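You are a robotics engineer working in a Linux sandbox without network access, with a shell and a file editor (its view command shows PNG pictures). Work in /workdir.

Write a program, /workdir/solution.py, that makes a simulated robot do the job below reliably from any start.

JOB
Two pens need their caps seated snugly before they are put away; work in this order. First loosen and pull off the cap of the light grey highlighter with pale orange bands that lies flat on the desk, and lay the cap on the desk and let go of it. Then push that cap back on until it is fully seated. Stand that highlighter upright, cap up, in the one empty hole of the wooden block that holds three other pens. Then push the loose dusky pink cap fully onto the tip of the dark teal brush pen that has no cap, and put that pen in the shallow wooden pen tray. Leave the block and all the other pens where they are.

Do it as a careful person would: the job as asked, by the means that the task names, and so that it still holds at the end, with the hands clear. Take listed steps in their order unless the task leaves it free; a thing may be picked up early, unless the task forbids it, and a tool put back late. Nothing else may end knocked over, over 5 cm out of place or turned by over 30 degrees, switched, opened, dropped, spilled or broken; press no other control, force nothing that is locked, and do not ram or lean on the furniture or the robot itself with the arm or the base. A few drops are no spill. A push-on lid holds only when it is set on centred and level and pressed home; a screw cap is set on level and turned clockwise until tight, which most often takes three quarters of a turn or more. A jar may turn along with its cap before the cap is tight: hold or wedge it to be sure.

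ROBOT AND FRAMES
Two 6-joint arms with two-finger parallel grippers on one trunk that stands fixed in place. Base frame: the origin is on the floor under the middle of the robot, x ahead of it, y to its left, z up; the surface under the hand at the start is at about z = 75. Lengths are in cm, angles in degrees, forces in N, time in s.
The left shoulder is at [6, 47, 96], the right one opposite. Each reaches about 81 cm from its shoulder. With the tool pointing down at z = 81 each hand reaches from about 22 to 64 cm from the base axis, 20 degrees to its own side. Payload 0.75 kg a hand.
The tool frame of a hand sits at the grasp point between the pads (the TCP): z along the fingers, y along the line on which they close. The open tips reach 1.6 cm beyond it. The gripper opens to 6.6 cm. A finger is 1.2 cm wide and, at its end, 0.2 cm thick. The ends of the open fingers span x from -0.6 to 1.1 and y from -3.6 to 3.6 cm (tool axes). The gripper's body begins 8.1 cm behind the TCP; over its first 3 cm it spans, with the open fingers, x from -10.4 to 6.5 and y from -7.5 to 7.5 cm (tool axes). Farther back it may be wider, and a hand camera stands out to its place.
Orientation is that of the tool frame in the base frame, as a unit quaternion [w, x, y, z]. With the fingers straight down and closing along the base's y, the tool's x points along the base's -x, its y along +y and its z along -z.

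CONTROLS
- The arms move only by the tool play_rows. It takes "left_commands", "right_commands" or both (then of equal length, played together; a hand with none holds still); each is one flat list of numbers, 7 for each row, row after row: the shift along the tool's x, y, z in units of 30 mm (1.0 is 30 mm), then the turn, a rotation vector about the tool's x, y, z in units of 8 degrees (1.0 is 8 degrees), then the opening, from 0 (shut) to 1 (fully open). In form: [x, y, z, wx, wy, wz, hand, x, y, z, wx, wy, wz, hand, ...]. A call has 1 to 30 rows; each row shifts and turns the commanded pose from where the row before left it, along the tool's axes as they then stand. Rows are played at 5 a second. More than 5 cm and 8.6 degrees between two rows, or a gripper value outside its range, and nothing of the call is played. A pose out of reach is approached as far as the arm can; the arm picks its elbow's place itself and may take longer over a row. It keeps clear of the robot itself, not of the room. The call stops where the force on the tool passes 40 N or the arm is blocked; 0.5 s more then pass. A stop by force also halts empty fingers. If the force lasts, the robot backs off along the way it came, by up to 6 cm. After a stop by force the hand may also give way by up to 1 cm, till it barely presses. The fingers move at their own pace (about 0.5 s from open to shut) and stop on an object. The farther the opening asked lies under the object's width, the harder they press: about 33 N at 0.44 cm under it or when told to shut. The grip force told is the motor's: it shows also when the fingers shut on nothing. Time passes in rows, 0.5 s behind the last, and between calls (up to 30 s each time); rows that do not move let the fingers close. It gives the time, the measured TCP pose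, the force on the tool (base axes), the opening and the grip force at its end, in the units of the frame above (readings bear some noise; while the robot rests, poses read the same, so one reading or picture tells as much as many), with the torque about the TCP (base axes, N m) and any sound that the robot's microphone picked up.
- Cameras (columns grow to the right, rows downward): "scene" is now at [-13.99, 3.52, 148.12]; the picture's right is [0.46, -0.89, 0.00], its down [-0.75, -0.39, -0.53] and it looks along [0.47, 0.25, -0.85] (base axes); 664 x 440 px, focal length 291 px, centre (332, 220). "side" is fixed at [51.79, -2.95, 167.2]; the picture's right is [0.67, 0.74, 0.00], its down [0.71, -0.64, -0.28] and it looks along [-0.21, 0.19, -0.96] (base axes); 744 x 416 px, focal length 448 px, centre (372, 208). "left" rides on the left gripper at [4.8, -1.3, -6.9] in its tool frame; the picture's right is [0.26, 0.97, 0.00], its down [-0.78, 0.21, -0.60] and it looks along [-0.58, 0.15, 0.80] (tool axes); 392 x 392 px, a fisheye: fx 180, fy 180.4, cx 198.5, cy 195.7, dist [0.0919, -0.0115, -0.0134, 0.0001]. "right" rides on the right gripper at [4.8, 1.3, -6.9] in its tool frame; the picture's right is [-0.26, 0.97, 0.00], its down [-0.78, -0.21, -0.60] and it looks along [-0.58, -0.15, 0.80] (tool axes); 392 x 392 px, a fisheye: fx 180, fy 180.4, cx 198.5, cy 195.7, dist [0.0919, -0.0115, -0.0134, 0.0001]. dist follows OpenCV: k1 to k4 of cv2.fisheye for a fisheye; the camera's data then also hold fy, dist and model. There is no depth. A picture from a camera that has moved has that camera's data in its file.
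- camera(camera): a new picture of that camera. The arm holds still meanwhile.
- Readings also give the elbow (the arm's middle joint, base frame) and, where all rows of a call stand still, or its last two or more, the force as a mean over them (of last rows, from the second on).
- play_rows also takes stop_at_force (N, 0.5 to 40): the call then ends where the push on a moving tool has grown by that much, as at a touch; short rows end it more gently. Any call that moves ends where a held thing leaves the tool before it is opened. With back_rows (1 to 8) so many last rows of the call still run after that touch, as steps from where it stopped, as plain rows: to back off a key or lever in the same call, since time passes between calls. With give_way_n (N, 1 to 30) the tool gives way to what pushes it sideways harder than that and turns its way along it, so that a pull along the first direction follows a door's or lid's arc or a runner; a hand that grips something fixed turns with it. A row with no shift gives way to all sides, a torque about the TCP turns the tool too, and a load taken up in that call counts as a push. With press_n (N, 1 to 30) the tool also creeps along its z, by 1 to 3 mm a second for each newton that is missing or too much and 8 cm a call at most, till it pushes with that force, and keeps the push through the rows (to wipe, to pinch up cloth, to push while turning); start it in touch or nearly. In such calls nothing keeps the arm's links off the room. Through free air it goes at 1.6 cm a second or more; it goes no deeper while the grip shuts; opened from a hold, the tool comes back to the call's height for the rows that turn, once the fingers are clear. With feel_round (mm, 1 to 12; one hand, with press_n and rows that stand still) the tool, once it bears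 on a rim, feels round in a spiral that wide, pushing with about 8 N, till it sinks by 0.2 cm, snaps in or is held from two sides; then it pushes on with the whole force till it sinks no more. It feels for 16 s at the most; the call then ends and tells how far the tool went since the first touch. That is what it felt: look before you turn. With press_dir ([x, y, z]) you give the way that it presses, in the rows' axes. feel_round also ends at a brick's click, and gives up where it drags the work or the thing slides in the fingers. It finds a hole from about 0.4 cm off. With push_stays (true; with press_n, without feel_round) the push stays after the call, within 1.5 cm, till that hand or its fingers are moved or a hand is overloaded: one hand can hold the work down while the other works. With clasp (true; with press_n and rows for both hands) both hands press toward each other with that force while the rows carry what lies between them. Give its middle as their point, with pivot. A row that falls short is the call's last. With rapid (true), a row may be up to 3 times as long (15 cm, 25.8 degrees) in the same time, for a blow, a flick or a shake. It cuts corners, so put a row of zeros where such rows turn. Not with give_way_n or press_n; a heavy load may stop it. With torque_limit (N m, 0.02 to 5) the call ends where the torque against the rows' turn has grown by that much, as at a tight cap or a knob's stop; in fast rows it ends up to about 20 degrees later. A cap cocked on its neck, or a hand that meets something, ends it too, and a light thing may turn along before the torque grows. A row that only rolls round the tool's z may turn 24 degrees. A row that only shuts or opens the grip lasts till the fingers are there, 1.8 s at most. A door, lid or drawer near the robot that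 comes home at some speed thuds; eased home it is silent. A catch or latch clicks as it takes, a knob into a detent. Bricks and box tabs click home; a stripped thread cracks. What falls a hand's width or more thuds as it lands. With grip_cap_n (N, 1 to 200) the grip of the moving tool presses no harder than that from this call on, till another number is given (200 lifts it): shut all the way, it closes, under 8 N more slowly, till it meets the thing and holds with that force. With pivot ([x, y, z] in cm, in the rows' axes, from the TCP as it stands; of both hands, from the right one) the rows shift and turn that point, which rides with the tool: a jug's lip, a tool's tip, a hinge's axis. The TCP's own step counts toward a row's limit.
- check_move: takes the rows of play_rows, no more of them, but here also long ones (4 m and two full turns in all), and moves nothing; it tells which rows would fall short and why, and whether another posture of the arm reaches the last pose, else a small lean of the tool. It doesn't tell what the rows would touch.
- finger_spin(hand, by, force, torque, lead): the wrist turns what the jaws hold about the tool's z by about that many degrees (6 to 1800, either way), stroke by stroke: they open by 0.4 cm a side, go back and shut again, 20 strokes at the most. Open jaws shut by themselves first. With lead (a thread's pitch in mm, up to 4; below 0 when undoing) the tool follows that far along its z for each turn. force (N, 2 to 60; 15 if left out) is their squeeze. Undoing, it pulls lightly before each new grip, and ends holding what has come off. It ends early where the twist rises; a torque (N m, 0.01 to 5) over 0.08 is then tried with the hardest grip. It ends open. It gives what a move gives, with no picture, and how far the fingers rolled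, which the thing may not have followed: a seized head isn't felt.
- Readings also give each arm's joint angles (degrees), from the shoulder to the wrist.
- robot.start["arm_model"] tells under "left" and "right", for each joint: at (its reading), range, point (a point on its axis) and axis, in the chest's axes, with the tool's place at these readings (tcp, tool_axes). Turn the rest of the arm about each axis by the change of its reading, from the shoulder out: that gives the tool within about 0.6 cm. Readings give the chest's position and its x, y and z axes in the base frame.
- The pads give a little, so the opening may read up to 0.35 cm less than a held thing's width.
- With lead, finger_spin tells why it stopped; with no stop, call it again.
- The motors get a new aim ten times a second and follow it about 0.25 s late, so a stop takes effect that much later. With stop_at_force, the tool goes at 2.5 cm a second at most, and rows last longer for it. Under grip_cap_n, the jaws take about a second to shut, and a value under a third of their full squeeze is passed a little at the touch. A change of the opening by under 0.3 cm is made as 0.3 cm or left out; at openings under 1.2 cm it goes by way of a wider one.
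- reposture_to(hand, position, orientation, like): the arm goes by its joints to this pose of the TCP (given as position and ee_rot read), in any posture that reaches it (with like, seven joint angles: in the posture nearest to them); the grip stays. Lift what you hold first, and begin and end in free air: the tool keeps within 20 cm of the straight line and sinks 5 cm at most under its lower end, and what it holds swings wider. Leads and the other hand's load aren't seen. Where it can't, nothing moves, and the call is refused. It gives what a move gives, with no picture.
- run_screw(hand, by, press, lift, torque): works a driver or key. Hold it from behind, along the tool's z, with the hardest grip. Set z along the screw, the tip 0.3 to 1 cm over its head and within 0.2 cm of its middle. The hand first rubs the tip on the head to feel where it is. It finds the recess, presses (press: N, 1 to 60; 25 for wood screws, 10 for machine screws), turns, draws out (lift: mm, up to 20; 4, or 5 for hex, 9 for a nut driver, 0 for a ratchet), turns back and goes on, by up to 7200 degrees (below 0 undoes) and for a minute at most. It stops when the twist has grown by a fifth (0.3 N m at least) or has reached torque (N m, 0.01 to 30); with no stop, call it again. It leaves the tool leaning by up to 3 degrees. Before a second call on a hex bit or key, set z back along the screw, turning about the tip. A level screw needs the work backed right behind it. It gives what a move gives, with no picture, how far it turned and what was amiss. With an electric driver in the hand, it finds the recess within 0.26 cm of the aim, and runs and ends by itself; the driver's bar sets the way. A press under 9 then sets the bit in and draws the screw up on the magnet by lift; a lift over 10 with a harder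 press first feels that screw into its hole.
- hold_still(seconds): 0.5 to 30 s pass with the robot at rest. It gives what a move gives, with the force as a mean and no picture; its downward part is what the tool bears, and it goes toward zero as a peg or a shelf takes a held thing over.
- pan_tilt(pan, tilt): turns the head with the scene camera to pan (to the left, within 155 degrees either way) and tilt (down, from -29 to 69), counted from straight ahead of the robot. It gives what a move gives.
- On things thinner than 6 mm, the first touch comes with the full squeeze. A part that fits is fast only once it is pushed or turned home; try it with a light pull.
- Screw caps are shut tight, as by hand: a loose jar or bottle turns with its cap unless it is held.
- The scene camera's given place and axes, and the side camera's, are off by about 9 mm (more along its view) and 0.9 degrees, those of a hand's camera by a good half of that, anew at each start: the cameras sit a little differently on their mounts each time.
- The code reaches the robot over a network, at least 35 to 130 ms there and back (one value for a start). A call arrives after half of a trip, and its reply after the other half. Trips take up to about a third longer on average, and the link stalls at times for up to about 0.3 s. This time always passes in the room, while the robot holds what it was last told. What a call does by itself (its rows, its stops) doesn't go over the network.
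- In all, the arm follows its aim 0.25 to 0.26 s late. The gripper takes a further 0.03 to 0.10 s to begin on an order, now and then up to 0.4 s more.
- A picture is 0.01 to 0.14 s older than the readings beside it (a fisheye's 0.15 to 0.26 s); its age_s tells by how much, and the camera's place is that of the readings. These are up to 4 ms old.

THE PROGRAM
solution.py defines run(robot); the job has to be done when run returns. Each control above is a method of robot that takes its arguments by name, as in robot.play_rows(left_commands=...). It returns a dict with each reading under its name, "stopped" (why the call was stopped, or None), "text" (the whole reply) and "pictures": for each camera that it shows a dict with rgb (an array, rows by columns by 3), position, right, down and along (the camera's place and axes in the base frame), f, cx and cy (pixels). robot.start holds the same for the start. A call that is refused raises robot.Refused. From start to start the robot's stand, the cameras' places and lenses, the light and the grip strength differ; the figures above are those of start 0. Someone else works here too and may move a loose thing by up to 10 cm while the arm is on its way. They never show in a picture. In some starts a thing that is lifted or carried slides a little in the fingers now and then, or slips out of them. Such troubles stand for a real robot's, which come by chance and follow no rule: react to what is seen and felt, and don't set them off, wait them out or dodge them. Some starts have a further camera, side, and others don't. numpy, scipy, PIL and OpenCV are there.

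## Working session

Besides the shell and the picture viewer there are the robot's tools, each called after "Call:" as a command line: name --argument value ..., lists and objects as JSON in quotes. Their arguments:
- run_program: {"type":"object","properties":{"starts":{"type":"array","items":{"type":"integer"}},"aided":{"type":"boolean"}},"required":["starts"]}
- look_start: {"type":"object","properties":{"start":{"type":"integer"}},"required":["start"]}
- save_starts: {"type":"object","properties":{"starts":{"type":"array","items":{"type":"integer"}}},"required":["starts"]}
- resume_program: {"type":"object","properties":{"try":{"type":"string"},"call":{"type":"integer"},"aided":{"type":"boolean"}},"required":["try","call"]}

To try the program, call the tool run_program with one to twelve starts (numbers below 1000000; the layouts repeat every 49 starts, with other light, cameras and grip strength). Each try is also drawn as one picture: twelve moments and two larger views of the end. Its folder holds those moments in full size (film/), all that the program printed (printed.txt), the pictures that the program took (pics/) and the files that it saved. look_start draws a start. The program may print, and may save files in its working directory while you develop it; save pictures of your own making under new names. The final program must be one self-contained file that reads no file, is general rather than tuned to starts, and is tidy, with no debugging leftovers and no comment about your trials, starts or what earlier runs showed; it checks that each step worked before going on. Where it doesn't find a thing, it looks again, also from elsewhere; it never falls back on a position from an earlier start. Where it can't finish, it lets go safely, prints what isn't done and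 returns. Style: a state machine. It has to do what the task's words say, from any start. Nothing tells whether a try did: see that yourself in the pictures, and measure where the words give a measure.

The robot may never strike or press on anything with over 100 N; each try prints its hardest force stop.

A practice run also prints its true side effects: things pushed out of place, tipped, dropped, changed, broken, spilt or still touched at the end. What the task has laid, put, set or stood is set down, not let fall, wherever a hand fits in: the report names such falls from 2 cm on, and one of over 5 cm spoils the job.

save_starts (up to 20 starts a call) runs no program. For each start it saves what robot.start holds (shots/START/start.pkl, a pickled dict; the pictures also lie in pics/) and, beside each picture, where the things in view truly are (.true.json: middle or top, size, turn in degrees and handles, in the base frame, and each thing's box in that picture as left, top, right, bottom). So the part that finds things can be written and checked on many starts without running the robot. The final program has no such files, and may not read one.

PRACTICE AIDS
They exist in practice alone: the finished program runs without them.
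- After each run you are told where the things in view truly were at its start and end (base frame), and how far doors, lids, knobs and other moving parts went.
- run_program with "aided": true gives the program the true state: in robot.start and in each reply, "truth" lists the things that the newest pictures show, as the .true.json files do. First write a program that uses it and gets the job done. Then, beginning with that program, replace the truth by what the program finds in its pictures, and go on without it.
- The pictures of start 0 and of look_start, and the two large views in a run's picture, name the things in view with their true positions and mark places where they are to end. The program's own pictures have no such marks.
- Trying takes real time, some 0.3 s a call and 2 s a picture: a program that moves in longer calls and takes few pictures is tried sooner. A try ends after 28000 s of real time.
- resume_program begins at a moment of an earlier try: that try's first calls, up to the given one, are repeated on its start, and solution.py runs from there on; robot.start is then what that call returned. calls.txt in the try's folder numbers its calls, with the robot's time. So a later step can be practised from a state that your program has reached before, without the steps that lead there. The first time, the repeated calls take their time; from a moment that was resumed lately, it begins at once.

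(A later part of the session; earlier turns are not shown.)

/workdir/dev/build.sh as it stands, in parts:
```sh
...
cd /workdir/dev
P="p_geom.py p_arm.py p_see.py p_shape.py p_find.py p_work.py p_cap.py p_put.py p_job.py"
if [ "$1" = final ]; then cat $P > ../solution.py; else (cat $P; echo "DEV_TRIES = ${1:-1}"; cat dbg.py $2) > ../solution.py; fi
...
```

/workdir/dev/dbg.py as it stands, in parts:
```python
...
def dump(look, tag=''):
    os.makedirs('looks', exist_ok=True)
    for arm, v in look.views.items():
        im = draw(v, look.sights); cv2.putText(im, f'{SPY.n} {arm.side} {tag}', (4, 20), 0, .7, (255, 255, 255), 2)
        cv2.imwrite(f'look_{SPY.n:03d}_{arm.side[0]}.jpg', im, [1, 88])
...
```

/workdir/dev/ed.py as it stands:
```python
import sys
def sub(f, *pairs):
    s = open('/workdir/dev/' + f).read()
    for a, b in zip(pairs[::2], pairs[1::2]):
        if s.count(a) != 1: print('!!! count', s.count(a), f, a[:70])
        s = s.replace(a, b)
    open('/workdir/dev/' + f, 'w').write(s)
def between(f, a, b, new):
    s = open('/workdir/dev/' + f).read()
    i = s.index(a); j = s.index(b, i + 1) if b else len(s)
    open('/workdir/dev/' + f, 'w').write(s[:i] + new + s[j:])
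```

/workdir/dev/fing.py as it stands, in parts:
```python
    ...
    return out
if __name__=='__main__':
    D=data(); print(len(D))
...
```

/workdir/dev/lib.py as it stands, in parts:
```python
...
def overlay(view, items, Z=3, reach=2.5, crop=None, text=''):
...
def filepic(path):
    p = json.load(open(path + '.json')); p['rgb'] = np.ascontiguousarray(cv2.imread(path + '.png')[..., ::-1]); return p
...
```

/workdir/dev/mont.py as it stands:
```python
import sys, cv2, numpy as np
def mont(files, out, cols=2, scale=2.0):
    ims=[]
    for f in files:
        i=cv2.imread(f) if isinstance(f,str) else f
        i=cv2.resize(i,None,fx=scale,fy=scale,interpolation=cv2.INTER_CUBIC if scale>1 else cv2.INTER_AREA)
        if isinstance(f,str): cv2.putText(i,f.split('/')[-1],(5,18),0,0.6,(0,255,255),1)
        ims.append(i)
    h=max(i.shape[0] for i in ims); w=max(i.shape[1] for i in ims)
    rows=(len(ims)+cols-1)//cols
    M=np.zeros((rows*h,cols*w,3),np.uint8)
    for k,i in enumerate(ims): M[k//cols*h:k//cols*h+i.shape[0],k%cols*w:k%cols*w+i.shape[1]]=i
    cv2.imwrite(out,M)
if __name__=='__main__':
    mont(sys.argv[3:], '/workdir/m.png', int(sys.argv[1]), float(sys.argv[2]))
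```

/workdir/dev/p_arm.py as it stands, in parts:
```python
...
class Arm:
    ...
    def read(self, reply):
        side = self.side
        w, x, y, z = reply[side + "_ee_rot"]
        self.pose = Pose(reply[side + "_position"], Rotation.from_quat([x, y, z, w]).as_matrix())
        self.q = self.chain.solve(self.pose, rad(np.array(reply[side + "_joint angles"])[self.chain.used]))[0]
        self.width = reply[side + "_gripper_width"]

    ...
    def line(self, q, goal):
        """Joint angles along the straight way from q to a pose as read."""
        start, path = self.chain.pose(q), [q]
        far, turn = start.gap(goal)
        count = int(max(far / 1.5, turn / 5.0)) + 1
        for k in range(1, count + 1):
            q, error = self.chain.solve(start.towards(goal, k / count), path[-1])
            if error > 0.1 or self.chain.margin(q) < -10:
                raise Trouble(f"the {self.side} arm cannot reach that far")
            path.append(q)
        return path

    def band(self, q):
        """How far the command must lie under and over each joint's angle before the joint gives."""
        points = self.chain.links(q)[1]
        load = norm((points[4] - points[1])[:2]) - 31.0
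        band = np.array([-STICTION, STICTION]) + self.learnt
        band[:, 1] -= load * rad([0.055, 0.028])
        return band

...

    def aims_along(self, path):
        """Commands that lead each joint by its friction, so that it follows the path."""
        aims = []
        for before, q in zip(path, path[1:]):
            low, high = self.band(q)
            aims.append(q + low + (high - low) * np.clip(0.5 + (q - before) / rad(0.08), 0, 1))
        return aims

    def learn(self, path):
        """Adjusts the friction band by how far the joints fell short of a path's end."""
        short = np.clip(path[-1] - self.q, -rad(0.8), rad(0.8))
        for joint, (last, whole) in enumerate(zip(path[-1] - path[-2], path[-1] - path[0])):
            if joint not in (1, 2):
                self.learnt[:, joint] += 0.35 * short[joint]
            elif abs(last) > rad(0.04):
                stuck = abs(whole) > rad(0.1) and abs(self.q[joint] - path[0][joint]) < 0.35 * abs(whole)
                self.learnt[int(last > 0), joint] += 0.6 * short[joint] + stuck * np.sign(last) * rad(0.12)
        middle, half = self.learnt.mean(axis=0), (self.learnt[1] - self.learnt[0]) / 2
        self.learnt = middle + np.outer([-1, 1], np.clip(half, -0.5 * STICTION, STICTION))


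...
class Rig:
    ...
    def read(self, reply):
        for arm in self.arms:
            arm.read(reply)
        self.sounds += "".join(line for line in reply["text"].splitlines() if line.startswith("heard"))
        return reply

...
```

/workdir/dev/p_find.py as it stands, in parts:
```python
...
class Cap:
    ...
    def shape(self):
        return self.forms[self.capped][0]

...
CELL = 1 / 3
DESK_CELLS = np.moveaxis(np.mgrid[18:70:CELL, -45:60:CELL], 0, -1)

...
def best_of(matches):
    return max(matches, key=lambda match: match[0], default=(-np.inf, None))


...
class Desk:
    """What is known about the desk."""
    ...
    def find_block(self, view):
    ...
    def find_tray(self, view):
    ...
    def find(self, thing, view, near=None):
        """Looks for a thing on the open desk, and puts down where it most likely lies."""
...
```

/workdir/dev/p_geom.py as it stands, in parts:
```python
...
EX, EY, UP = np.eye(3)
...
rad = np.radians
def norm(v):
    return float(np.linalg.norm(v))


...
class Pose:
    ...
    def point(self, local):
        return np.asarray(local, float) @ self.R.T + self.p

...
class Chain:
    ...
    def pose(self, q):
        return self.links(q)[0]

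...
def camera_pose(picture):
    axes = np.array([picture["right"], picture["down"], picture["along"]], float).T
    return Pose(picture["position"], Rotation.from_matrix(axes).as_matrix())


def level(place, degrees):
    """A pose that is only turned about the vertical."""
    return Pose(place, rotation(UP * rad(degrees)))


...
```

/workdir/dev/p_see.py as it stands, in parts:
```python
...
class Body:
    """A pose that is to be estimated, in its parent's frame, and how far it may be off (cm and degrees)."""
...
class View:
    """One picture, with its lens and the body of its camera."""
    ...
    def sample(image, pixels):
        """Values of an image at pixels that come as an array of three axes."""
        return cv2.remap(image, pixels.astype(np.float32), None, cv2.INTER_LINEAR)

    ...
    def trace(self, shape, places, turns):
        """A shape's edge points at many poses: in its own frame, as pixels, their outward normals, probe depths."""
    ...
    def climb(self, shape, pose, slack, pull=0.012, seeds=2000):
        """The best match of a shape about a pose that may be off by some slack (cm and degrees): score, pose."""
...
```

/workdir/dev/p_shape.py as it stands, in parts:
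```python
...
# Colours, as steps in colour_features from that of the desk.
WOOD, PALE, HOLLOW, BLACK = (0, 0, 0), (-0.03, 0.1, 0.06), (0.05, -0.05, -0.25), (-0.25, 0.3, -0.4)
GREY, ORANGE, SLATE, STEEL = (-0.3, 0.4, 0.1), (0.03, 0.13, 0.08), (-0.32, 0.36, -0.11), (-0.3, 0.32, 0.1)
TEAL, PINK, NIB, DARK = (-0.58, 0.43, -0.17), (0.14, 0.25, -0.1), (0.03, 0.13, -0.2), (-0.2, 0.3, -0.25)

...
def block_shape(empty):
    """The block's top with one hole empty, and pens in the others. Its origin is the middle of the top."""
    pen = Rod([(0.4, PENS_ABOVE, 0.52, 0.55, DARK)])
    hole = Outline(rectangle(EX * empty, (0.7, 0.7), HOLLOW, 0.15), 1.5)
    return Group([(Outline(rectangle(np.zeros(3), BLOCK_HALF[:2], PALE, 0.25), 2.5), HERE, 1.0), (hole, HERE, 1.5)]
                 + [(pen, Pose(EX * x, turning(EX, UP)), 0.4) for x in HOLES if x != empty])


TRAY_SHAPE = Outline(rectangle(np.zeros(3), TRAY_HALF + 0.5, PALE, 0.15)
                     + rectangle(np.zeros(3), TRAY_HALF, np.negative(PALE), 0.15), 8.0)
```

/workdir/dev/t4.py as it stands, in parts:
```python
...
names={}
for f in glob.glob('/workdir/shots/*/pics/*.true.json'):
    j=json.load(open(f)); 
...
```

```bash
cd /workdir/dev; sed -n '/== recap/,/== stand/p' ../runs/017_start5/log.txt | sed -n '/meeting/,$p' | grep -v 'look' | cut -c1-125 | head -48; cd ../runs/017_start5; python ../../dev/mont.py 4 0.55 look_099_r.jpg look_102_r.jpg look_106_r.jpg look_109_r.jpg look_099_l.jpg look_102_l.jpg look_106_l.jpg look_109_l.jpg
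```

```text
  meeting [ 36. -14.  84.] hd 90.0 el 0.0 ups [ 0.5  -0.    0.87] [-0.87  0.    0.5 ]
   travel 80 r to [ 36.17 -17.61  84.27] err [-0.04 -0.1   0.17] margin 40 [ 26.  30.  98.  40.  71. 102.]
   travel 81 l to [35.75 -6.78 84.03] err [-0.03  0.13 -0.51] margin 22 [  72.   42.   94. -108.   37. -123.]
      r w 0.97 bias [ 0.41  1.03 -0.33] [-0.34 -2.22  0.07] hold at -3.62 y -0.01 deep 0.30 lean 27.2 yaw 0.8 true [35.8, -17
      l w 1.15 bias [ 0.79  0.47 -0.7 ] [-1.78  2.91  3.45] hold at 2.06 y 0.12 deep 0.29 lean 29.9 yaw 0.8 true [34.1, -7.7,
  MISFIT [4.82 2.25 6.72 0.  ] true gap 4.64
   move 85 l err [-0.06  0.19 -0.36] 0.6deg at [36.56 -8.57 83.54]
      r w 0.97 bias [ 0.52  0.89 -0.27] [-0.1  -2.01 -0.43] hold at -3.62 y -0.02 deep 0.36 lean 28.2 yaw 0.6 true [35.9, -17
      l w 1.15 bias [ 0.82  0.48 -0.53] [-1.78  3.14  3.28] hold at 2.05 y 0.11 deep 0.27 lean 32.6 yaw 1.0 true [36.2, -9.3,
  MISFIT [3.02 0.63 2.15 1.  ] true gap 2.91
   move 89 l err [ 0.01 -0.02 -0.1 ] 0.2deg at [36.35 -8.67 83.81]
      r w 0.97 bias [ 0.55  0.86 -0.29] [-0.11 -2.11 -0.43] hold at -3.62 y -0.02 deep 0.36 lean 27.8 yaw 0.7 true [35.9, -17
      l w 1.15 bias [ 0.82  0.51 -0.49] [-1.89  3.05  3.42] hold at 2.05 y 0.11 deep 0.24 lean 33.3 yaw 1.0 true [35.8, -9.3,
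  MISFIT [3.   0.23 1.02 1.  ] true gap 2.79
   move 93 l err [ 0.04  0.09 -0.09] 0.4deg at [36.43 -8.53 83.89]
      r w 0.97 bias [ 0.52  0.87 -0.31] [-0.1  -2.1  -0.44] hold at -3.62 y -0.03 deep 0.38 lean 27.9 yaw 0.6 true [35.9, -17
      l w 1.15 bias [ 0.8   0.51 -0.52] [-1.89  3.09  3.41] hold at 2.06 y 0.12 deep 0.24 lean 33.7 yaw 0.9 true [35.9, -9.1,
  MISFIT [3.18 0.12 0.64 1.  ] true gap 2.98
   move 97 l err [-0.06  0.03 -0.05] 0.4deg at [36.31 -8.6  83.93]
      r w 0.97 bias [ 0.53  0.85 -0.32] [-0.03 -2.   -0.58] hold at -3.63 y -0.04 deep 0.39 lean 28.2 yaw 0.5 true [35.9, -17
      l w 1.15 bias [ 0.79  0.52 -0.5 ] [-1.87  3.19  3.35] hold at 2.05 y 0.12 deep 0.23 lean 33.6 yaw 1.0 true [35.8, -9.2,
  MISFIT [3.07 0.08 0.54 1.  ] true gap 2.88
   move 100 l err [0.3  0.12 0.08] 0.5deg at [36.67 -9.71 84.11]
      r w 0.97 bias [ 0.53  0.86 -0.3 ] [ 0.19 -2.1  -0.71] hold at -3.64 y -0.03 deep 0.43 lean 30.9 yaw 1.1 true [36.0, -17
      l w 1.15 bias [ 0.8   0.51 -0.5 ] [-1.8   3.43  3.48] hold at 2.05 y 0.12 deep 0.24 lean 34.1 yaw 0.9 true [36.1, -10.3
  MISFIT [2.09 0.65 3.09 1.  ] true gap 1.98
   move 104 l err [ 0.08 -0.01  0.06] 0.3deg at [36.34 -8.85 83.45]
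      r w 0.97 bias [ 0.63  0.7  -0.29] [ 0.67 -2.73 -1.36] hold at -3.66 y -0.04 deep 0.45 lean 33.2 yaw 1.0 true [35.9, -17
      l w 1.0 bias [ 0.79  0.54 -0.32] [-2.22  3.83  4.12] hold at 2.15 y 0.10 deep 0.23 lean 34.7 yaw 0.9 true [36.2, -9.4, 
  MISFIT [2.64 0.64 3.66 1.  ] true gap 2.85
   move 107 l err [ 0.05 -0.    0.05] 0.1deg at [35.74 -8.63 83.24]
      r w 0.97 bias [ 0.6   0.73 -0.36] [ 0.73 -2.27 -1.46] hold at -3.67 y -0.04 deep 0.46 lean 33.2 yaw 1.0 true [35.9, -17
      l w 1.0 bias [ 0.75  0.59 -0.38] [-2.04  4.03  3.82] hold at 2.13 y 0.09 deep 0.25 lean 35.7 yaw 1.0 true [35.5, -9.1, 
  MISFIT [3.17 0.07 1.07 1.  ] true gap 3.17
   move 110 l err [ 0.12 -0.06  0.06] 0.2deg at [35.97 -9.93 83.5 ]
      r w 0.97 bias [ 0.59  0.72 -0.34] [ 1.07 -2.53 -1.96] hold at -3.67 y -0.04 deep 0.48 lean 33.8 yaw 1.2 true [36.0, -17
      l w 1.0 bias [ 0.75  0.56 -0.37] [-2.17  4.61  3.99] hold at 2.13 y 0.09 deep 0.28 lean 36.6 yaw 0.9 true [35.8, -10.5,
  MISFIT [1.8  0.25 0.9  1.  ] true gap 1.73
   move 113 l err [-0.01  0.06 -0.03] 0.1deg at [35.73 -9.87 83.33]
      r w 0.97 bias [ 0.59  0.76 -0.36] [ 1.02 -2.42 -1.89] hold at -3.68 y -0.05 deep 0.51 lean 33.7 yaw 1.1 true [35.9, -17
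      l w 0.97 bias [ 0.75  0.58 -0.41] [-2.12  4.59  3.93] hold at 2.14 y 0.09 deep 0.29 lean 36.9 yaw 0.7 true [35.5, -10.4
  MISFIT [1.91 0.06 0.29 1.  ] true gap 1.87
   move 116 l err [-0.01  0.01  0.02] 0.2deg at [ 35.87 -11.08  83.55]
      r w 0.97 bias [ 0.6   0.77 -0.35] [ 1.45 -2.8  -2.44] hold at -3.68 y -0.05 deep 0.53 lean 32.8 yaw 0.6 true [35.9, -17
      l w 0.97 bias [ 0.77  0.58 -0.41] [-2.33  5.3   4.28] hold at 2.13 y 0.09 deep 0.32 lean 36.9 yaw 0.6 true [35.7, -11.6
  MISFIT [0.61 0.07 1.76 1.  ] true gap 0.64
   move 119 l err [ 0.09 -0.   -0.01] 0.1deg at [ 35.91 -11.62  83.68]
      r w 0.97 bias [ 0.58  0.8  -0.29] [ 1.49 -2.67 -2.5 ] hold at -3.66 y -0.07 deep 0.53 lean 30.7 yaw 0.6 true [36.0, -17
```

View /workdir/m.png

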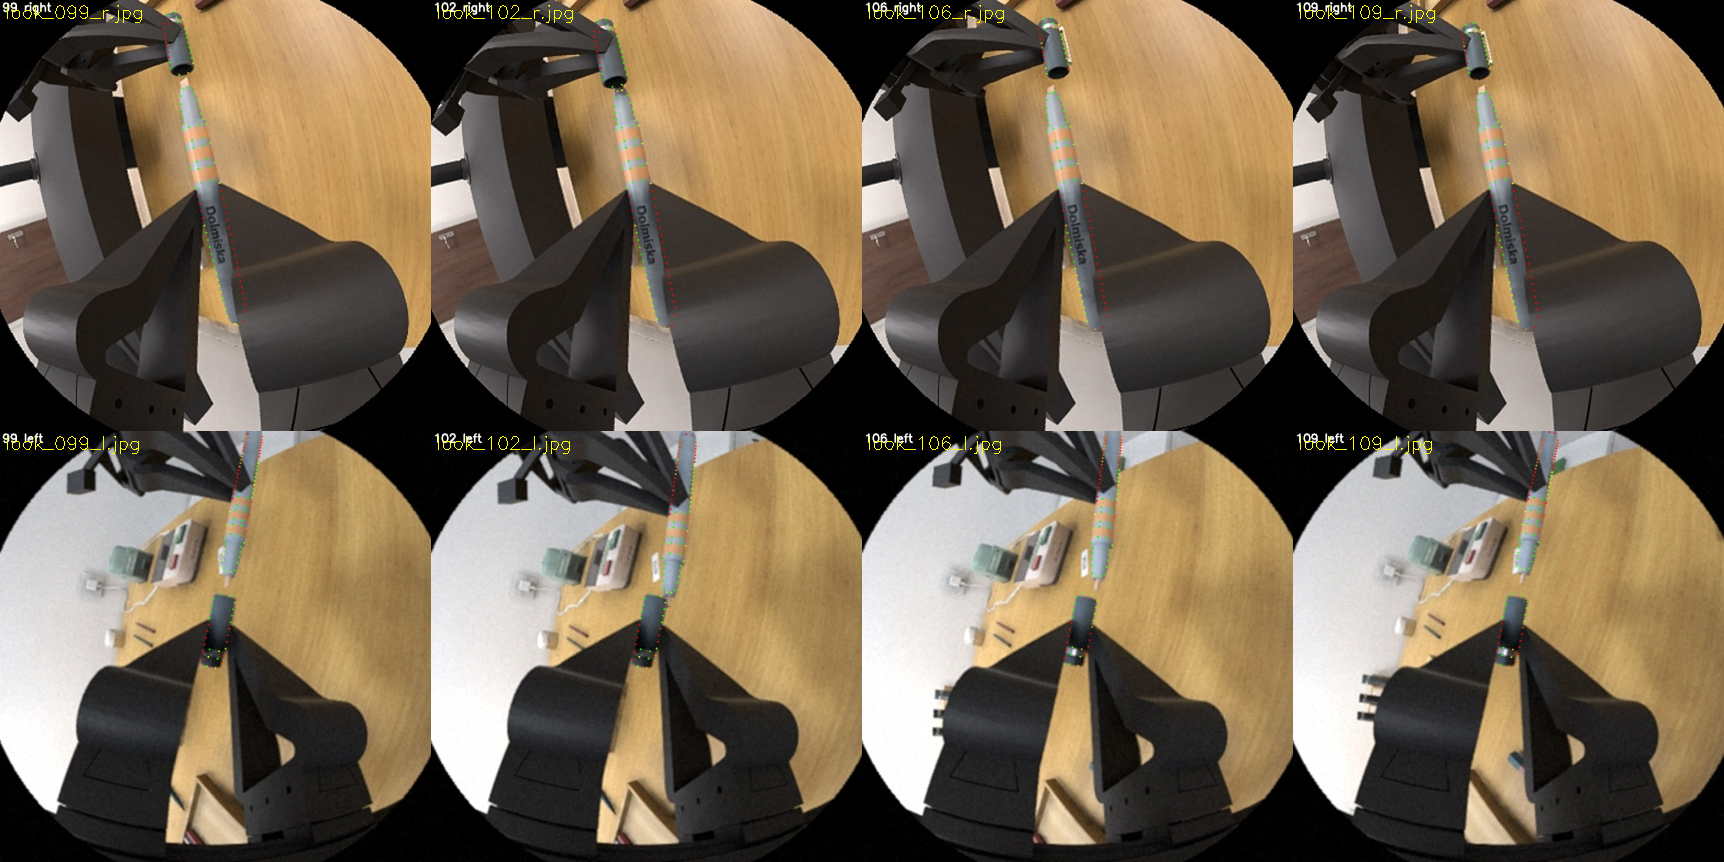

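```bash
cd /workdir/dev; python - <<'E'
from ed import *
sub('p_arm.py','count = int(max(far / 1.5, turn / 5.0)) + 1','count = int(max(far / 1.5, turn / 5.0, min(far / 0.3, 5))) + 1')
between('p_arm.py','    def aims_along','    def learn','''    def aims_along(self, path):
        """Commands that first take up each joint's friction and then lead it by that, so that it follows the path."""
        aims, rates = [], self.rates(path)
        for q, rate in zip([path[0]] + path, [rates[0]] * 2 + list(rates)):
            low, high = self.band(q)
            aims.append(q + low + (high - low) * np.clip(0.5 + rate / rad(0.08), 0, 1))
        return aims

    @staticmethod
    def rates(path):
        return np.diff(path, axis=0) * min(len(path) - 1, 6)

''')
sub('p_arm.py','zip(path[-1] - path[-2], path[-1] - path[0])','zip(self.rates(path)[-1], path[-1] - path[0])')
E
ls ../runs/017_start11/pics | grep scene; cat > t7.py <<'E'
from lib import *
import sys
ims=[]
for run in sys.argv[1:]:
    f=sorted(glob.glob(f'/workdir/runs/{run}/pics/*scene.png'))[1][:-4]
    p=filepic(f); v=View(p,Body(camera_pose(p))); d=Desk(); t=time.time(); r=d.find_block(v); t=time.time()-t
    print(run,r,r and (d.block.pose.p,np.degrees(np.arctan2(d.block.pose.R[1,0],d.block.pose.R[0,0])).round(),d.hole,round(v.rate(d.block.shape,d.block.pose),2)),round(t,1))
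    best=[v.climb(block_shape(-3.9),level((52,8+s,80.8),90),(1.5,1.5,0,0,0,3),0.002) for s in (0,-5,-10)]; b=best_of(best); print('    true-ish',round(b[0],2),b[1].p)
    ims.append(overlay(v,[(block_shape(-3.9),b[1])],Z=6,crop=(80,70),text=run))
    if r: ims.append(overlay(v,[(d.block.shape,d.block.pose)],Z=6,crop=(80,70),text='found'))
mont(ims,'/workdir/m.png',4,1)
E
python t7.py 017_start11 017_start5
```

```text
000_scene.json
000_scene.png
007_scene.json
007_scene.png
017_start11 True (array([53.01,  1.27, 80.8 ]), np.float64(-122.0), np.float64(-1.3), 0.39) 6.7
    true-ish 0.52 [53.26  1.28 80.8 ]
017_start5 True (array([49.95,  2.37, 80.8 ]), np.float64(89.0), np.float64(-3.9), 0.6) 6.6
    true-ish 0.6 [49.92  2.38 80.8 ]
```

View /workdir/m.png

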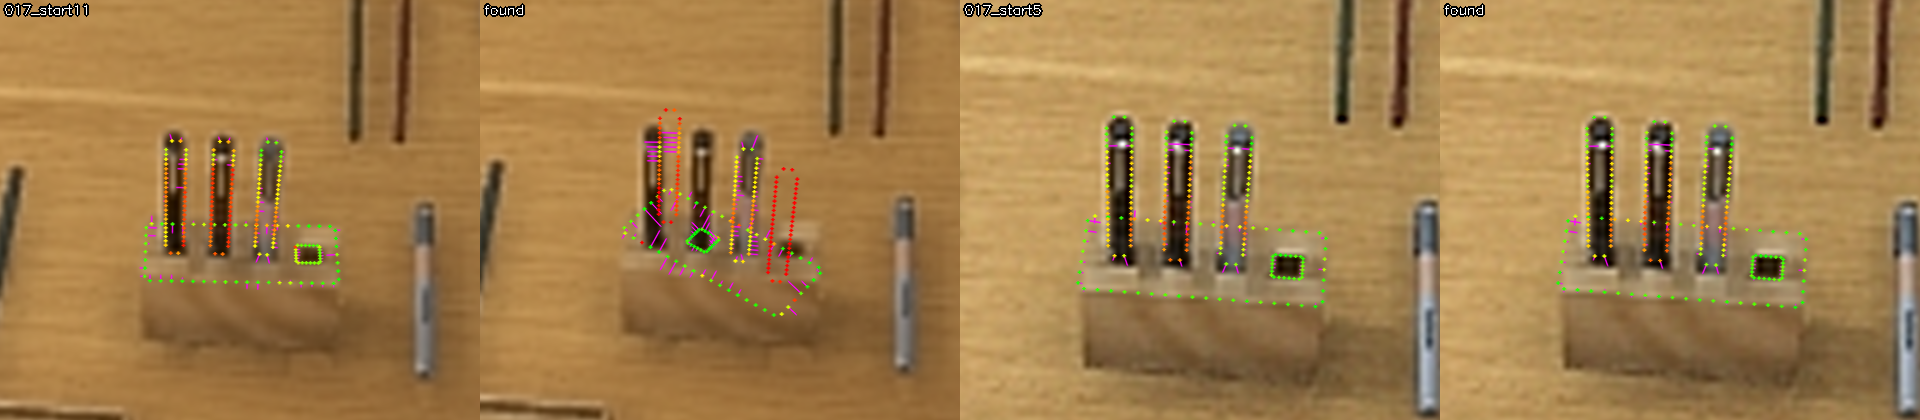

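```bash
cd /workdir/dev; cat > t8.py <<'E'
from lib import *
import sys
from multiprocessing import Pool
def shift(s): return (0,-10,-5)[s%3]
def pics():
    out={}
    for d in sorted(glob.glob('/workdir/runs/0*_start*')):
        s=int(d.split('start')[1]); fs=sorted(glob.glob(d+'/pics/*scene.png'))
        if int(d.split('/')[-1][:3])>=10 and len(fs)>1: out['r',s]=fs[1][:-4]
    for d in glob.glob('/workdir/shots/*'):
        s=int(d.split('/')[-1]); out['s',s]=glob.glob(d+'/pics/*scene.png')[0][:-4]
    return out
def hd(p): return np.degrees(np.arctan2(p.R[1,0],p.R[0,0]))
def one(item):
    (k,s),f=item; p=filepic(f); v=View(p,Body(camera_pose(p))); d=Desk(); sh=shift(s); t=time.time(); o=f'{k}{s:<4}'
    if d.find_block(v):
        e=norm(d.block.pose.point(d.hole*EX)[:2]-(52,4.1+sh)); a=abs(abs(hd(d.block.pose))-90)
        o+=f' block {v.rate(d.block.shape,d.block.pose):.2f} {e:4.1f}{"!!" if e>3.5 or a>8 or abs(d.hole)<3 else "  "}'
    else: o+=' block --       '
    if d.find_tray(v):
        e=norm(d.tray.pose.p[:2]-(33,26+sh)); a=abs(abs(hd(d.tray.pose))-90)
        o+=f' tray {v.rate(d.tray.shape,d.tray.pose):.2f} {e:4.1f}{"!!" if e>3.5 or a<84 else "  "}'
    else: o+=' tray --       '
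    d.block.pose=level((52,8+sh,80.8),90); d.tray.pose=d.tray.pose or level((33,26+sh,76.6),0)
    for th,c,h in ((d.marker,(54.2,-3+sh),0),(d.brush,(54.05,23+sh),180),(d.brush.cap,(35.6,7+sh),180)):
        if d.find(th,v):
            e=norm(th.pose.point(th.shape.centre)[:2]-c); a=abs((hd(th.pose)-h+180)%360-180)
            o+=f' {th.name[:5]} {v.rate(th.shape,th.pose):.2f} {e:4.1f}{"!!" if e>4 else "<>" if a>90 else "  "}'
        else: o+=f' {th.name[:5]} --       '
    return o+f' {time.time()-t:.0f}s'
if __name__=='__main__':
    cv2.setNumThreads(1)
    P=[i for i in sorted(pics().items()) if i[0][0] in sys.argv[1] and (len(sys.argv)<3 or str(i[0][1]) in sys.argv[2:])]
    with Pool(2) as pool:
        for o in pool.imap(one,P): print(o,flush=True)
E
for s in $(seq 0 29); do python -c "
import json,glob
t=json.load(open(glob.glob('/workdir/shots/$s/pics/*scene.true.json')[0]))
t=t if isinstance(t,list) else t.get('things',t)
print($s,[x['centre'][1] for x in t if x['name']=='pen tray' and 'centre' in x],end='; ')"; done; OMP_NUM_THREADS=1 python t8.py rs
```

```text
0 []; 1 [16.0]; 2 [21.0]; 3 [26.0]; 4 [16.0]; 5 [21.0]; 6 []; 7 [16.0]; 8 [21.0]; 9 []; 10 [16.0]; 11 []; 12 []; 13 [16.0]; 14 []; 15 []; 16 []; 17 []; 18 []; 19 []; 20 [21.0]; 21 []; 22 []; 23 [21.0]; 24 []; 25 []; 26 [21.0]; 27 [16.0]; 28 [21.0]; 29 []; r0    block 0.57  1.7   tray 0.44  2.0   highl 0.65  2.1   brush 0.51  2.6   pink  0.76  1.3   9s
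r1    block 0.66  1.2   tray 0.38  1.0   highl 0.67  2.1   brush 0.74  1.5   pink  0.79  1.5   11s
r3    block 0.57  1.0   tray 0.44  0.4   highl 0.63  0.3   brush 0.48  1.0<> pink  0.73  0.6   9s
r4    block 0.59  2.2   tray 0.48  2.4   highl 0.65  2.5   brush 0.60  2.5   pink  0.74  2.3   9s
r5    block 0.60  2.2   tray 0.41  2.0   highl 0.66  1.4   brush 0.73  1.6   pink  0.76  1.8   10s
r11   block 0.39  3.7!! tray 0.50  1.4   highl 0.67  3.0   brush 0.47  2.0<> pink  0.72  2.0   9s
r16   block 0.65  1.2   tray 0.45  1.4   highl 0.66  0.4   brush 0.77  1.1   pink  0.77  0.8   10s
r18   block 0.57  1.5   tray 0.44  1.4   highl 0.66  0.7   brush 0.67  0.9   pink  0.75  1.1   10s
s0    block 0.62  1.5   tray 0.45  1.9   highl 0.65  2.0   brush 0.54  2.4   pink  0.77  1.3   12s
s1    block 0.67  0.8   tray 0.35  0.7   highl 0.65  1.9   brush 0.75  1.1   pink  0.78  1.1   14s
s2    block 0.47  4.3!! tray 0.44  0.7   highl 0.55  2.3   brush 0.63  3.0   pink  0.77  2.1   14s
s3    block 0.58  1.0   tray 0.45  0.9   highl 0.63  0.4   brush 0.47  1.0<> pink  0.73  0.6   12s
s4    block 0.58  2.1   tray 0.45  2.4   highl 0.64  2.3   brush 0.57  2.4   pink  0.76  2.2   11s
s5    block 0.53  2.3   tray 0.41  2.0   highl 0.63  1.4   brush 0.76  1.7   pink  0.77  1.7   13s
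s6    block 0.61  1.3   tray 0.45  0.4   highl 0.63  0.6   brush 0.70  0.5   pink  0.78  0.8   12s
s7    block 0.51  0.8   tray 0.42  1.3   highl 0.66  1.5   brush 0.47  1.7   pink  0.71  1.0   13s
s8    block 0.63  1.6   tray 0.42  1.8   highl 0.50  0.9   brush 0.69  1.1   pink  0.76  1.3   13s
s9    block 0.64  1.4   tray 0.41  2.0   highl 0.54  1.5   brush 0.74  0.1   pink  0.76  0.8   14s
s10   block 0.50  3.8!! tray 0.50  1.0   highl 0.67  2.6   brush 0.58  2.2   pink  0.75  1.9   12s
s11   block 0.47  3.6!! tray 0.46  1.4   highl 0.66  2.7   brush 0.43  2.6   pink  0.74  2.1   12s
s12   block 0.50  2.2   tray --        highl 0.61  1.6   brush 0.69  2.1   pink  0.78  2.0   12s
s13   block 0.60  1.0   tray 0.46  0.7   highl 0.65  0.9   brush 0.55 44.9!! pink  0.74  0.5   12s
s14   block 0.62  1.9   tray --        highl 0.66  2.0   brush 0.66  2.3   pink  0.69  2.0   11s
s15   block 0.61  0.8   tray 0.44  0.4   highl 0.66  1.4   brush 0.66  1.1   pink  0.81  0.8   11s
s16   block 0.65  0.9   tray 0.45  1.2   highl 0.66  0.1   brush 0.74  0.8   pink  0.81  0.6   12s
s17   block 0.53  1.3   tray 0.46  1.2   highl 0.48  1.9   brush 0.45  1.4   pink  0.71  1.3   11s
s18   block 0.58  1.3   tray 0.46  1.4   highl 0.65  0.8   brush 0.65  1.2<> pink  0.74  0.9   12s
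s19   block 0.56  1.8   tray 0.44  1.1   highl 0.66  1.9   brush 0.45  1.7<> pink  0.65  1.4   11s
s20   block 0.55  2.9   tray 0.40  4.3!! highl 0.53  2.4   brush --        pink  0.70  2.2   12s
s21   block 0.59  1.8   tray 0.52  1.2   highl 0.65  2.2   brush 0.57  2.0   pink  0.77  1.6   11s
s22   block 0.52 10.1!! tray 0.47  2.1   highl 0.63  2.6   brush 0.58 47.3!! pink  0.70  2.0   11s
s23   block 0.55  0.4   tray 0.50  0.9   highl 0.65  0.8   brush 0.47  1.6   pink  0.71  0.4   10s
s24   block 0.60  1.8   tray --        highl 0.51  0.9   brush 0.62  1.6<> pink  0.73  0.9   12s
s25   block 0.57  6.9!! tray 0.46  2.0   highl 0.65  1.8   brush 0.49  1.9   pink  0.73  1.8   11s
s26   block 0.57  2.1   tray 0.46  2.1   highl 0.66  2.9   brush 0.73  2.9   pink  0.79  2.0   14s
s27   block 0.47  3.4!! tray 0.48 10.6!! highl 0.58 11.1!! brush 0.53 10.6!! pink  0.80 10.8!! 13s
s28   block 0.59  5.3!! tray 0.45  4.9!! highl 0.56  5.2!! brush 0.54  5.0!! pink  0.74  5.1!! 12s
s29   block 0.56  0.9   tray 0.46  0.8   highl 0.65  1.7   brush 0.62  1.2   pink  0.76  1.1   11s
```

```bash
cd /workdir/dev; python - <<'E'
import json,glob,pickle
SH={}
ref={'pen tray':26,'apricot highlighter':-3,'rose brush pen':23,'marker stand':8,'rose pen cap':7}
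for d in glob.glob('/workdir/shots/*'):
    s=int(d.split('/')[-1])
    for f in glob.glob(d+'/pics/*.true.json'):
        t=json.load(open(f)); t=t if isinstance(t,list) else t.get('things',t)
        for x in t:
            if x['name'] in ref and 'centre' in x: SH[s]=round(x['centre'][1]-ref[x['name']])
print(sorted(SH.items())); json.dump(SH,open('shifts.json','w'))
E
sed -i "s/^def shift(s).*/SH=json.load(open('shifts.json'))\ndef shift(s): return SH[str(s if str(s) in SH else s%49)]/" t8.py
cat > t9.py <<'E'
from t8 import *
P=pics(); ims=[]
for s in (12,14,20,24,2,10,22,13):
    p=filepic(P['s',s]); v=View(p,Body(camera_pose(p))); sh=shift(s)
    sc,po=v.climb(TRAY_SHAPE,level((33,26+sh,76.6),0),(1.5,1.5,0,0,0,2),0.002); sb,pb=v.climb(block_shape(-3.9),level((52,8+sh,80.8),90),(1.5,1.5,0,0,0,3),0.002)
    ims.append(overlay(v,[(TRAY_SHAPE,po),(block_shape(-3.9),pb)],Z=2,crop=(230,190),text=f'{s} {sc:.2f} {sb:.2f}'))
mont(ims,'/workdir/m.png',4,1)
E
python t9.py
```

```text
[(0, 0), (1, -10), (2, -5), (3, 0), (4, -10), (5, -5), (6, 0), (7, -10), (8, -5), (9, 0), (10, -10), (11, -5), (12, 0), (13, -10), (14, -5), (15, 0), (16, -10), (17, -5), (18, 0), (19, -10), (20, -5), (21, 0), (22, -10), (23, -5), (24, 0), (25, -10), (26, -5), (27, -10), (28, -5), (29, -5)]
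```

View /workdir/m.png

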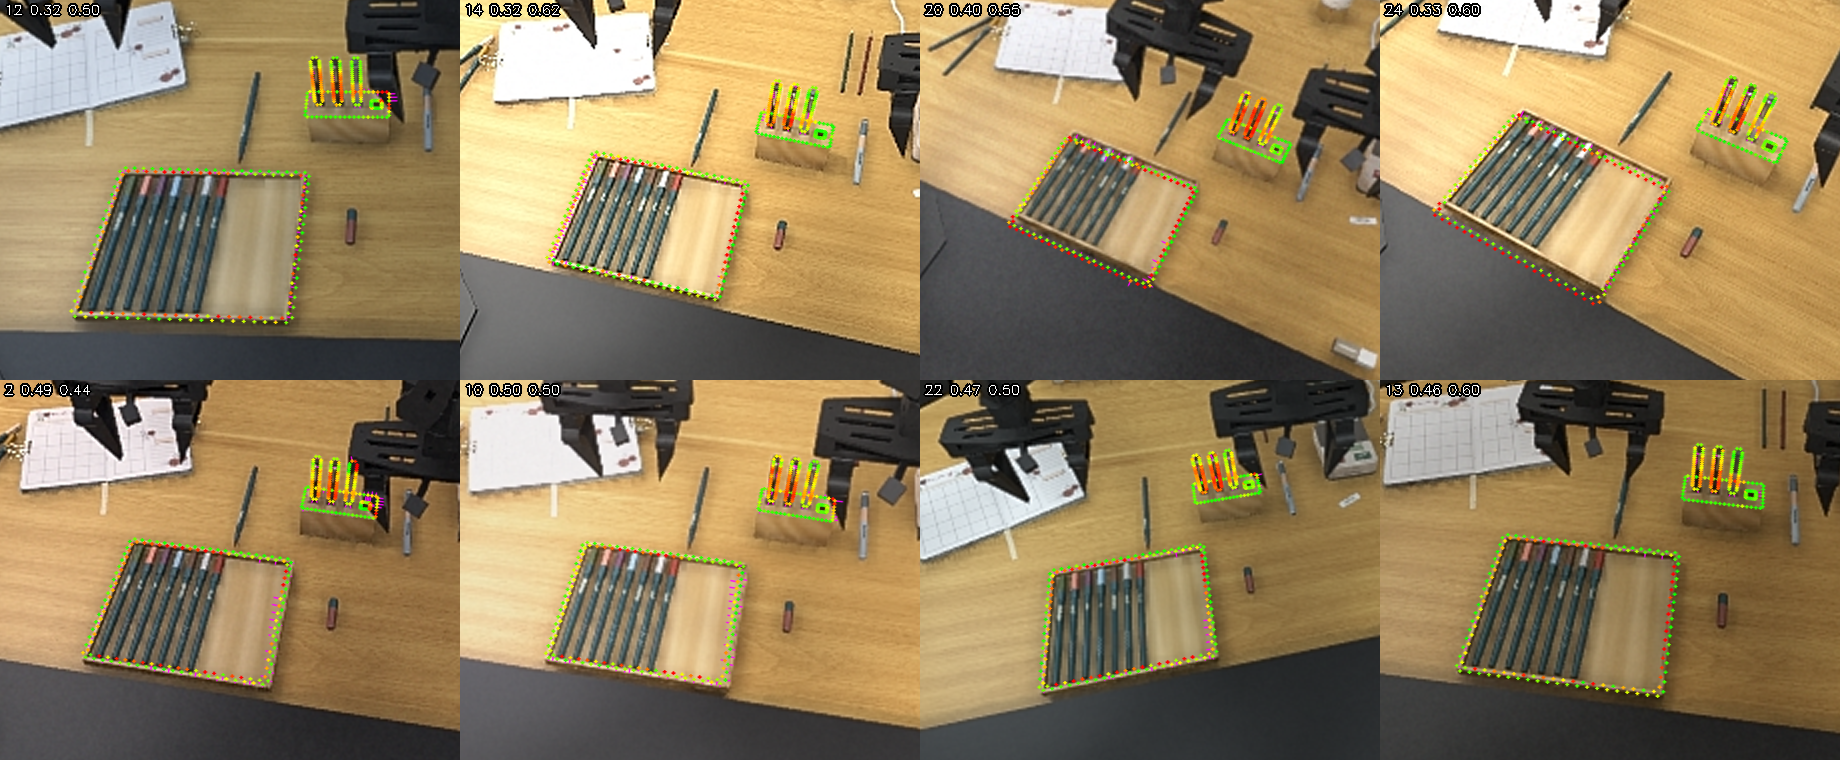

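```bash
cd /workdir/runs; for r in 017_start1 017_start4 017_start5; do sed -n '/== put_in_tray/,$p' $r/log.txt | grep ' look' | tr '\n' ' '; echo; done; f() { sed -n '/== put_in_tray/,$p' $1/log.txt | grep ' look' | awk -v r=$1 '{printf "%s/look_%03d_l.jpg\n", r, $2}'; }; python ../dev/mont.py 4 0.58 $(f 016_start0) $(f 017_start4)
```

```text
   look 265 [0.28, 0.58]    look 267 [0.37, 0.63]    look 270 [0.36, 0.6]    look 281 [0.43] 
   look 280 [0.26, 0.65]    look 283 [0.25, 0.66]    look 285 [0.24, 0.69]    look 297 [0.46] 
   look 280 [0.4, 0.6]    look 283 [0.44, 0.63]    look 286 [0.4, 0.65]    look 297 [0.47] 
```

View /workdir/m.png

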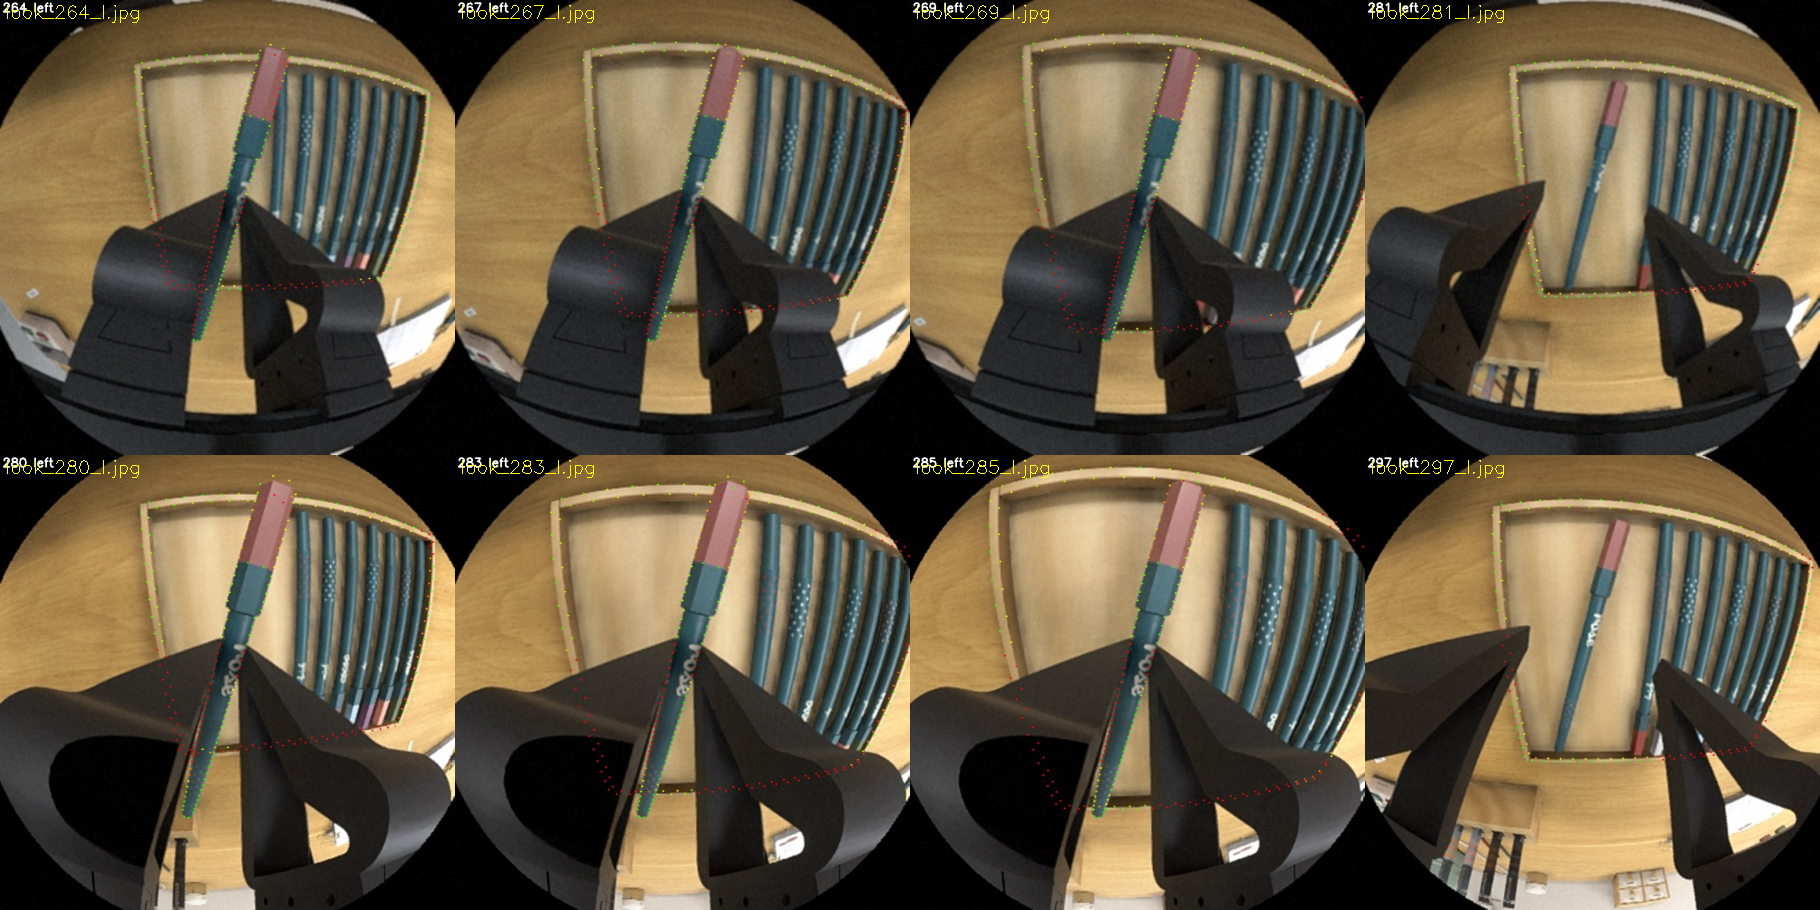

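```bash
cd /workdir/dev; cat > t10.py <<'E'
from t8 import *
from collections import defaultdict
def steps(v,shape,pose):
    _,px,n,d=v.trace(shape,pose.p[None],pose.R[None]); i,o=px-n*d[...,None],px+n*np.maximum(d,1.8)[...,None]
    return (v.sample(v.features,i)-v.sample(v.features,o))[0], (v.sample(v.clear,i)*v.sample(v.clear,o))[0]>.5
A=defaultdict(list)
for (k,s),f in sorted(pics().items()):
    p=filepic(f); v=View(p,Body(camera_pose(p))); sh=shift(s); d=Desk()
    if k=='s' and s in (12,14,20,24,2,10,22): continue
    for name,shape,pose in (('tray',TRAY_SHAPE,level((33,26+sh,76.6),0)),('block',block_shape(-3.9),level((52,8+sh,80.8),90)),('brush',d.brush.shape,level((48.95,23+sh,75.5),180)),('marker',d.marker.shape,level((58,-3+sh,75.55),0))):
        sc,po=v.climb(shape,pose,(1.5,1.5,0,0,0,3),0.002); st,cl=steps(v,shape,po)
        if name=='tray':
            n=len(st)//2; own=shape.points
            for lab,m in (('far',own[:,0]>9.8),('near',own[:,0]<-9.8),('left',own[:,1]>11.9),('right',own[:,1]<-11.9)):
                outer=(abs(own[:,0])>10.3)|(abs(own[:,1])>12.4)
                A['tray out '+lab].append(np.median(st[m&outer],0)); A['tray in '+lab].append(np.median(st[m&~outer],0))
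        elif name=='block':
            i=0
            for j,(part,_,_) in enumerate(shape.parts):
                n=len(part.weight); A[f'block {j}'].append(np.median(st[i:i+n],0)); i+=n
        else:
            for c in np.unique(shape.contrast,axis=0):
                m=(shape.contrast==c).all(1)
                if m.sum()>4: A[f'{name} {c}'].append(np.median(st[m],0))
for k,a in A.items(): print(f'{k:32}',np.mean(a,0),np.std(a,0))
E
python t10.py
```

```text
tray out far                     [-0.05  0.11  0.02] [0.01 0.03 0.02]
tray in far                      [-0.    0.04 -0.12] [0.04 0.05 0.08]
tray out near                    [-0.07  0.08  0.17] [0.04 0.06 0.06]
tray in near                     [-0.04  0.04 -0.  ] [0.05 0.07 0.14]
tray out left                    [-0.05  0.07  0.02] [0.01 0.01 0.01]
tray in left                     [ 0.   -0.02 -0.19] [0.02 0.02 0.03]
tray out right                   [-0.08  0.12  0.11] [0.03 0.04 0.05]
tray in right                    [-0.06  0.09  0.09] [0.03 0.05 0.05]
block 0                          [-0.06  0.1   0.03] [0.01 0.01 0.01]
block 1                          [ 0.06 -0.11 -0.2 ] [0.02 0.03 0.05]
block 2                          [-0.07  0.23 -0.08] [0.03 0.03 0.02]
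block 3                          [ 0.04  0.02 -0.3 ] [0.03 0.05 0.03]
block 4                          [ 0.02  0.02 -0.3 ] [0.03 0.06 0.04]
brush [-0.58  0.43 -0.17]        [-0.28  0.27 -0.18] [0.08 0.04 0.02]
brush [ 0.03  0.13 -0.2 ]        [-0.    0.02 -0.17] [0.03 0.02 0.03]
marker [-0.33  0.27  0.02]       [-0.02  0.05  0.07] [0.02 0.03 0.02]
marker [-0.32  0.36 -0.11]       [-0.22  0.31 -0.03] [0.05 0.06 0.03]
marker [-0.3  0.4  0.1]          [-0.26  0.38  0.09] [0.02 0.02 0.02]
marker [ 0.33 -0.27 -0.02]       [0.02 0.02 0.07] [0.01 0.02 0.03]
```

```bash
cd /workdir/dev; python - <<'E'
from ed import *
sub('p_shape.py','WOOD, PALE, HOLLOW, BLACK = (0, 0, 0), (-0.03, 0.1, 0.06), (0.05, -0.05, -0.25), (-0.25, 0.3, -0.4)',
'WOOD, PALE, SHADE = (0, 0, 0), (-0.06, 0.1, 0.04), (0, -0.01, -0.12)\nHOLLOW, BLACK = (0.06, -0.1, -0.22), (-0.25, 0.3, -0.4)',
'(0.03, 0.13, -0.2), (-0.2, 0.3, -0.25)','(0.02, 0.07, -0.2), (0, 0.08, -0.24)','np.negative(PALE), 0.15','SHADE, 0.15')
sub('p_find.py','np.mgrid[18:70:CELL, -45:60:CELL]','np.mgrid[18:70:CELL, -47:47:CELL]')
E
cat > t11.py <<'E'
from t8 import *
from collections import defaultdict
import re
def steps(v,shape,pose):
    _,px,n,d=v.trace(shape,pose.p[None],pose.R[None]); i,o=px-n*d[...,None],px+n*np.maximum(d,1.8)[...,None]
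    return (v.sample(v.features,i)-v.sample(v.features,o))[0], (v.sample(v.clear,i)*v.sample(v.clear,o))[0]>.5
A=defaultdict(list)
def hv(run,n,side,w):
    p=filepic(f'/workdir/runs/{run}/pics/{n:03d}_{side}'); return View(p,Body(camera_pose(p)))
for run in ('016_start0','017_start1','017_start4','017_start5'):
    L=open(f'/workdir/runs/{run}/log.txt').read(); sh=shift(int(run.split('start')[1]))
    ns=[int(n) for n in re.findall(r'look (\d+)',L[L.index('== put_in_tray'):])]
    for n in (ns[0],ns[-1]):
        v=hv(run,n,'left',1); sc,po=v.climb(TRAY_SHAPE,level((33,26+sh,76.6),0),(1.5,1.5,1,3,3,3),0.002,6000); st,cl=steps(v,TRAY_SHAPE,po); own=TRAY_SHAPE.points; print(run,n,round(sc,2),end='; ')
        if n==ns[-1]:
          for lab,m in (('far',own[:,0]>9.8),('near',own[:,0]<-9.8),('left',own[:,1]>11.9),('right',own[:,1]<-11.9)):
            outer=(abs(own[:,0])>10.3)|(abs(own[:,1])>12.4)
            A['tray out '+lab].append(np.median(st[m&outer],0)); A['tray in '+lab].append(np.median(st[m&~outer],0))
    ns=[int(n) for n in re.findall(r'look (\d+).*\n.*\n.*HOLE',L)]; shape=block_shape(-3.9)
    v=hv(run,ns[0],'left',6); sc,po=v.climb(shape,level((52,8+sh,80.8),90),(1.5,1.5,1,3,3,3),0.002,6000); st,cl=steps(v,shape,po); i=0; print('block',round(sc,2))
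    for j,(part,_,_) in enumerate(shape.parts):
        n=len(part.weight); A[f'block {j}'].append(np.median(st[i:i+n],0)); i+=n
for k,a in A.items(): print(f'{k:32}',np.mean(a,0),np.std(a,0))
E
python t11.py; OMP_NUM_THREADS=1 python t8.py rs | cut -c1-90 | awk '{printf "%s\n",$0}' > t8.out; grep -E '!!|--' t8.out; awk '{b+=$3;t+=$6} END {print b/NR,t/NR}' t8.out
```

```text
s20   block 0.69  2.9   tray 0.51  2.2   highl 0.53  2.3   brush --        pink  0.70  2.2
s24   block 0.73  1.8   tray 0.44  3.5!! highl 0.51  0.9   brush 0.64  1.1   pink  0.73  0
s27   block 0.54  3.2!! tray 0.66  1.9   highl 0.58  3.0   brush 0.54  2.3   pink  0.80  2
0.695263 0.590526Traceback (most recent call last):
  File "/workdir/dev/t11.py", line 14, in <module>
    v=hv(run,n,'left',1); sc,po=v.climb(TRAY_SHAPE,level((33,26+sh,76.6),0),(1.5,1.5,1,3,3,3),0.002,6000); st,cl=steps(v,TRAY_SHAPE,po); own=TRAY_SHAPE.points; print(run,n,round(sc,2),end='; ')
  File "/workdir/dev/t11.py", line 9, in hv
    p=filepic(f'/workdir/runs/{run}/pics/{n:03d}_{side}'); return View(p,Body(camera_pose(p)))
  File "/workdir/dev/lib.py", line 36, in filepic
    p = json.load(open(path + '.json')); p['rgb'] = np.ascontiguousarray(cv2.imread(path + '.png')[..., ::-1]); return p
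                  ~~~~^^^^^^^^^^^^^^^^
FileNotFoundError: [Errno 2] No such file or directory: '/workdir/runs/016_start0/pics/264_left.json'
```

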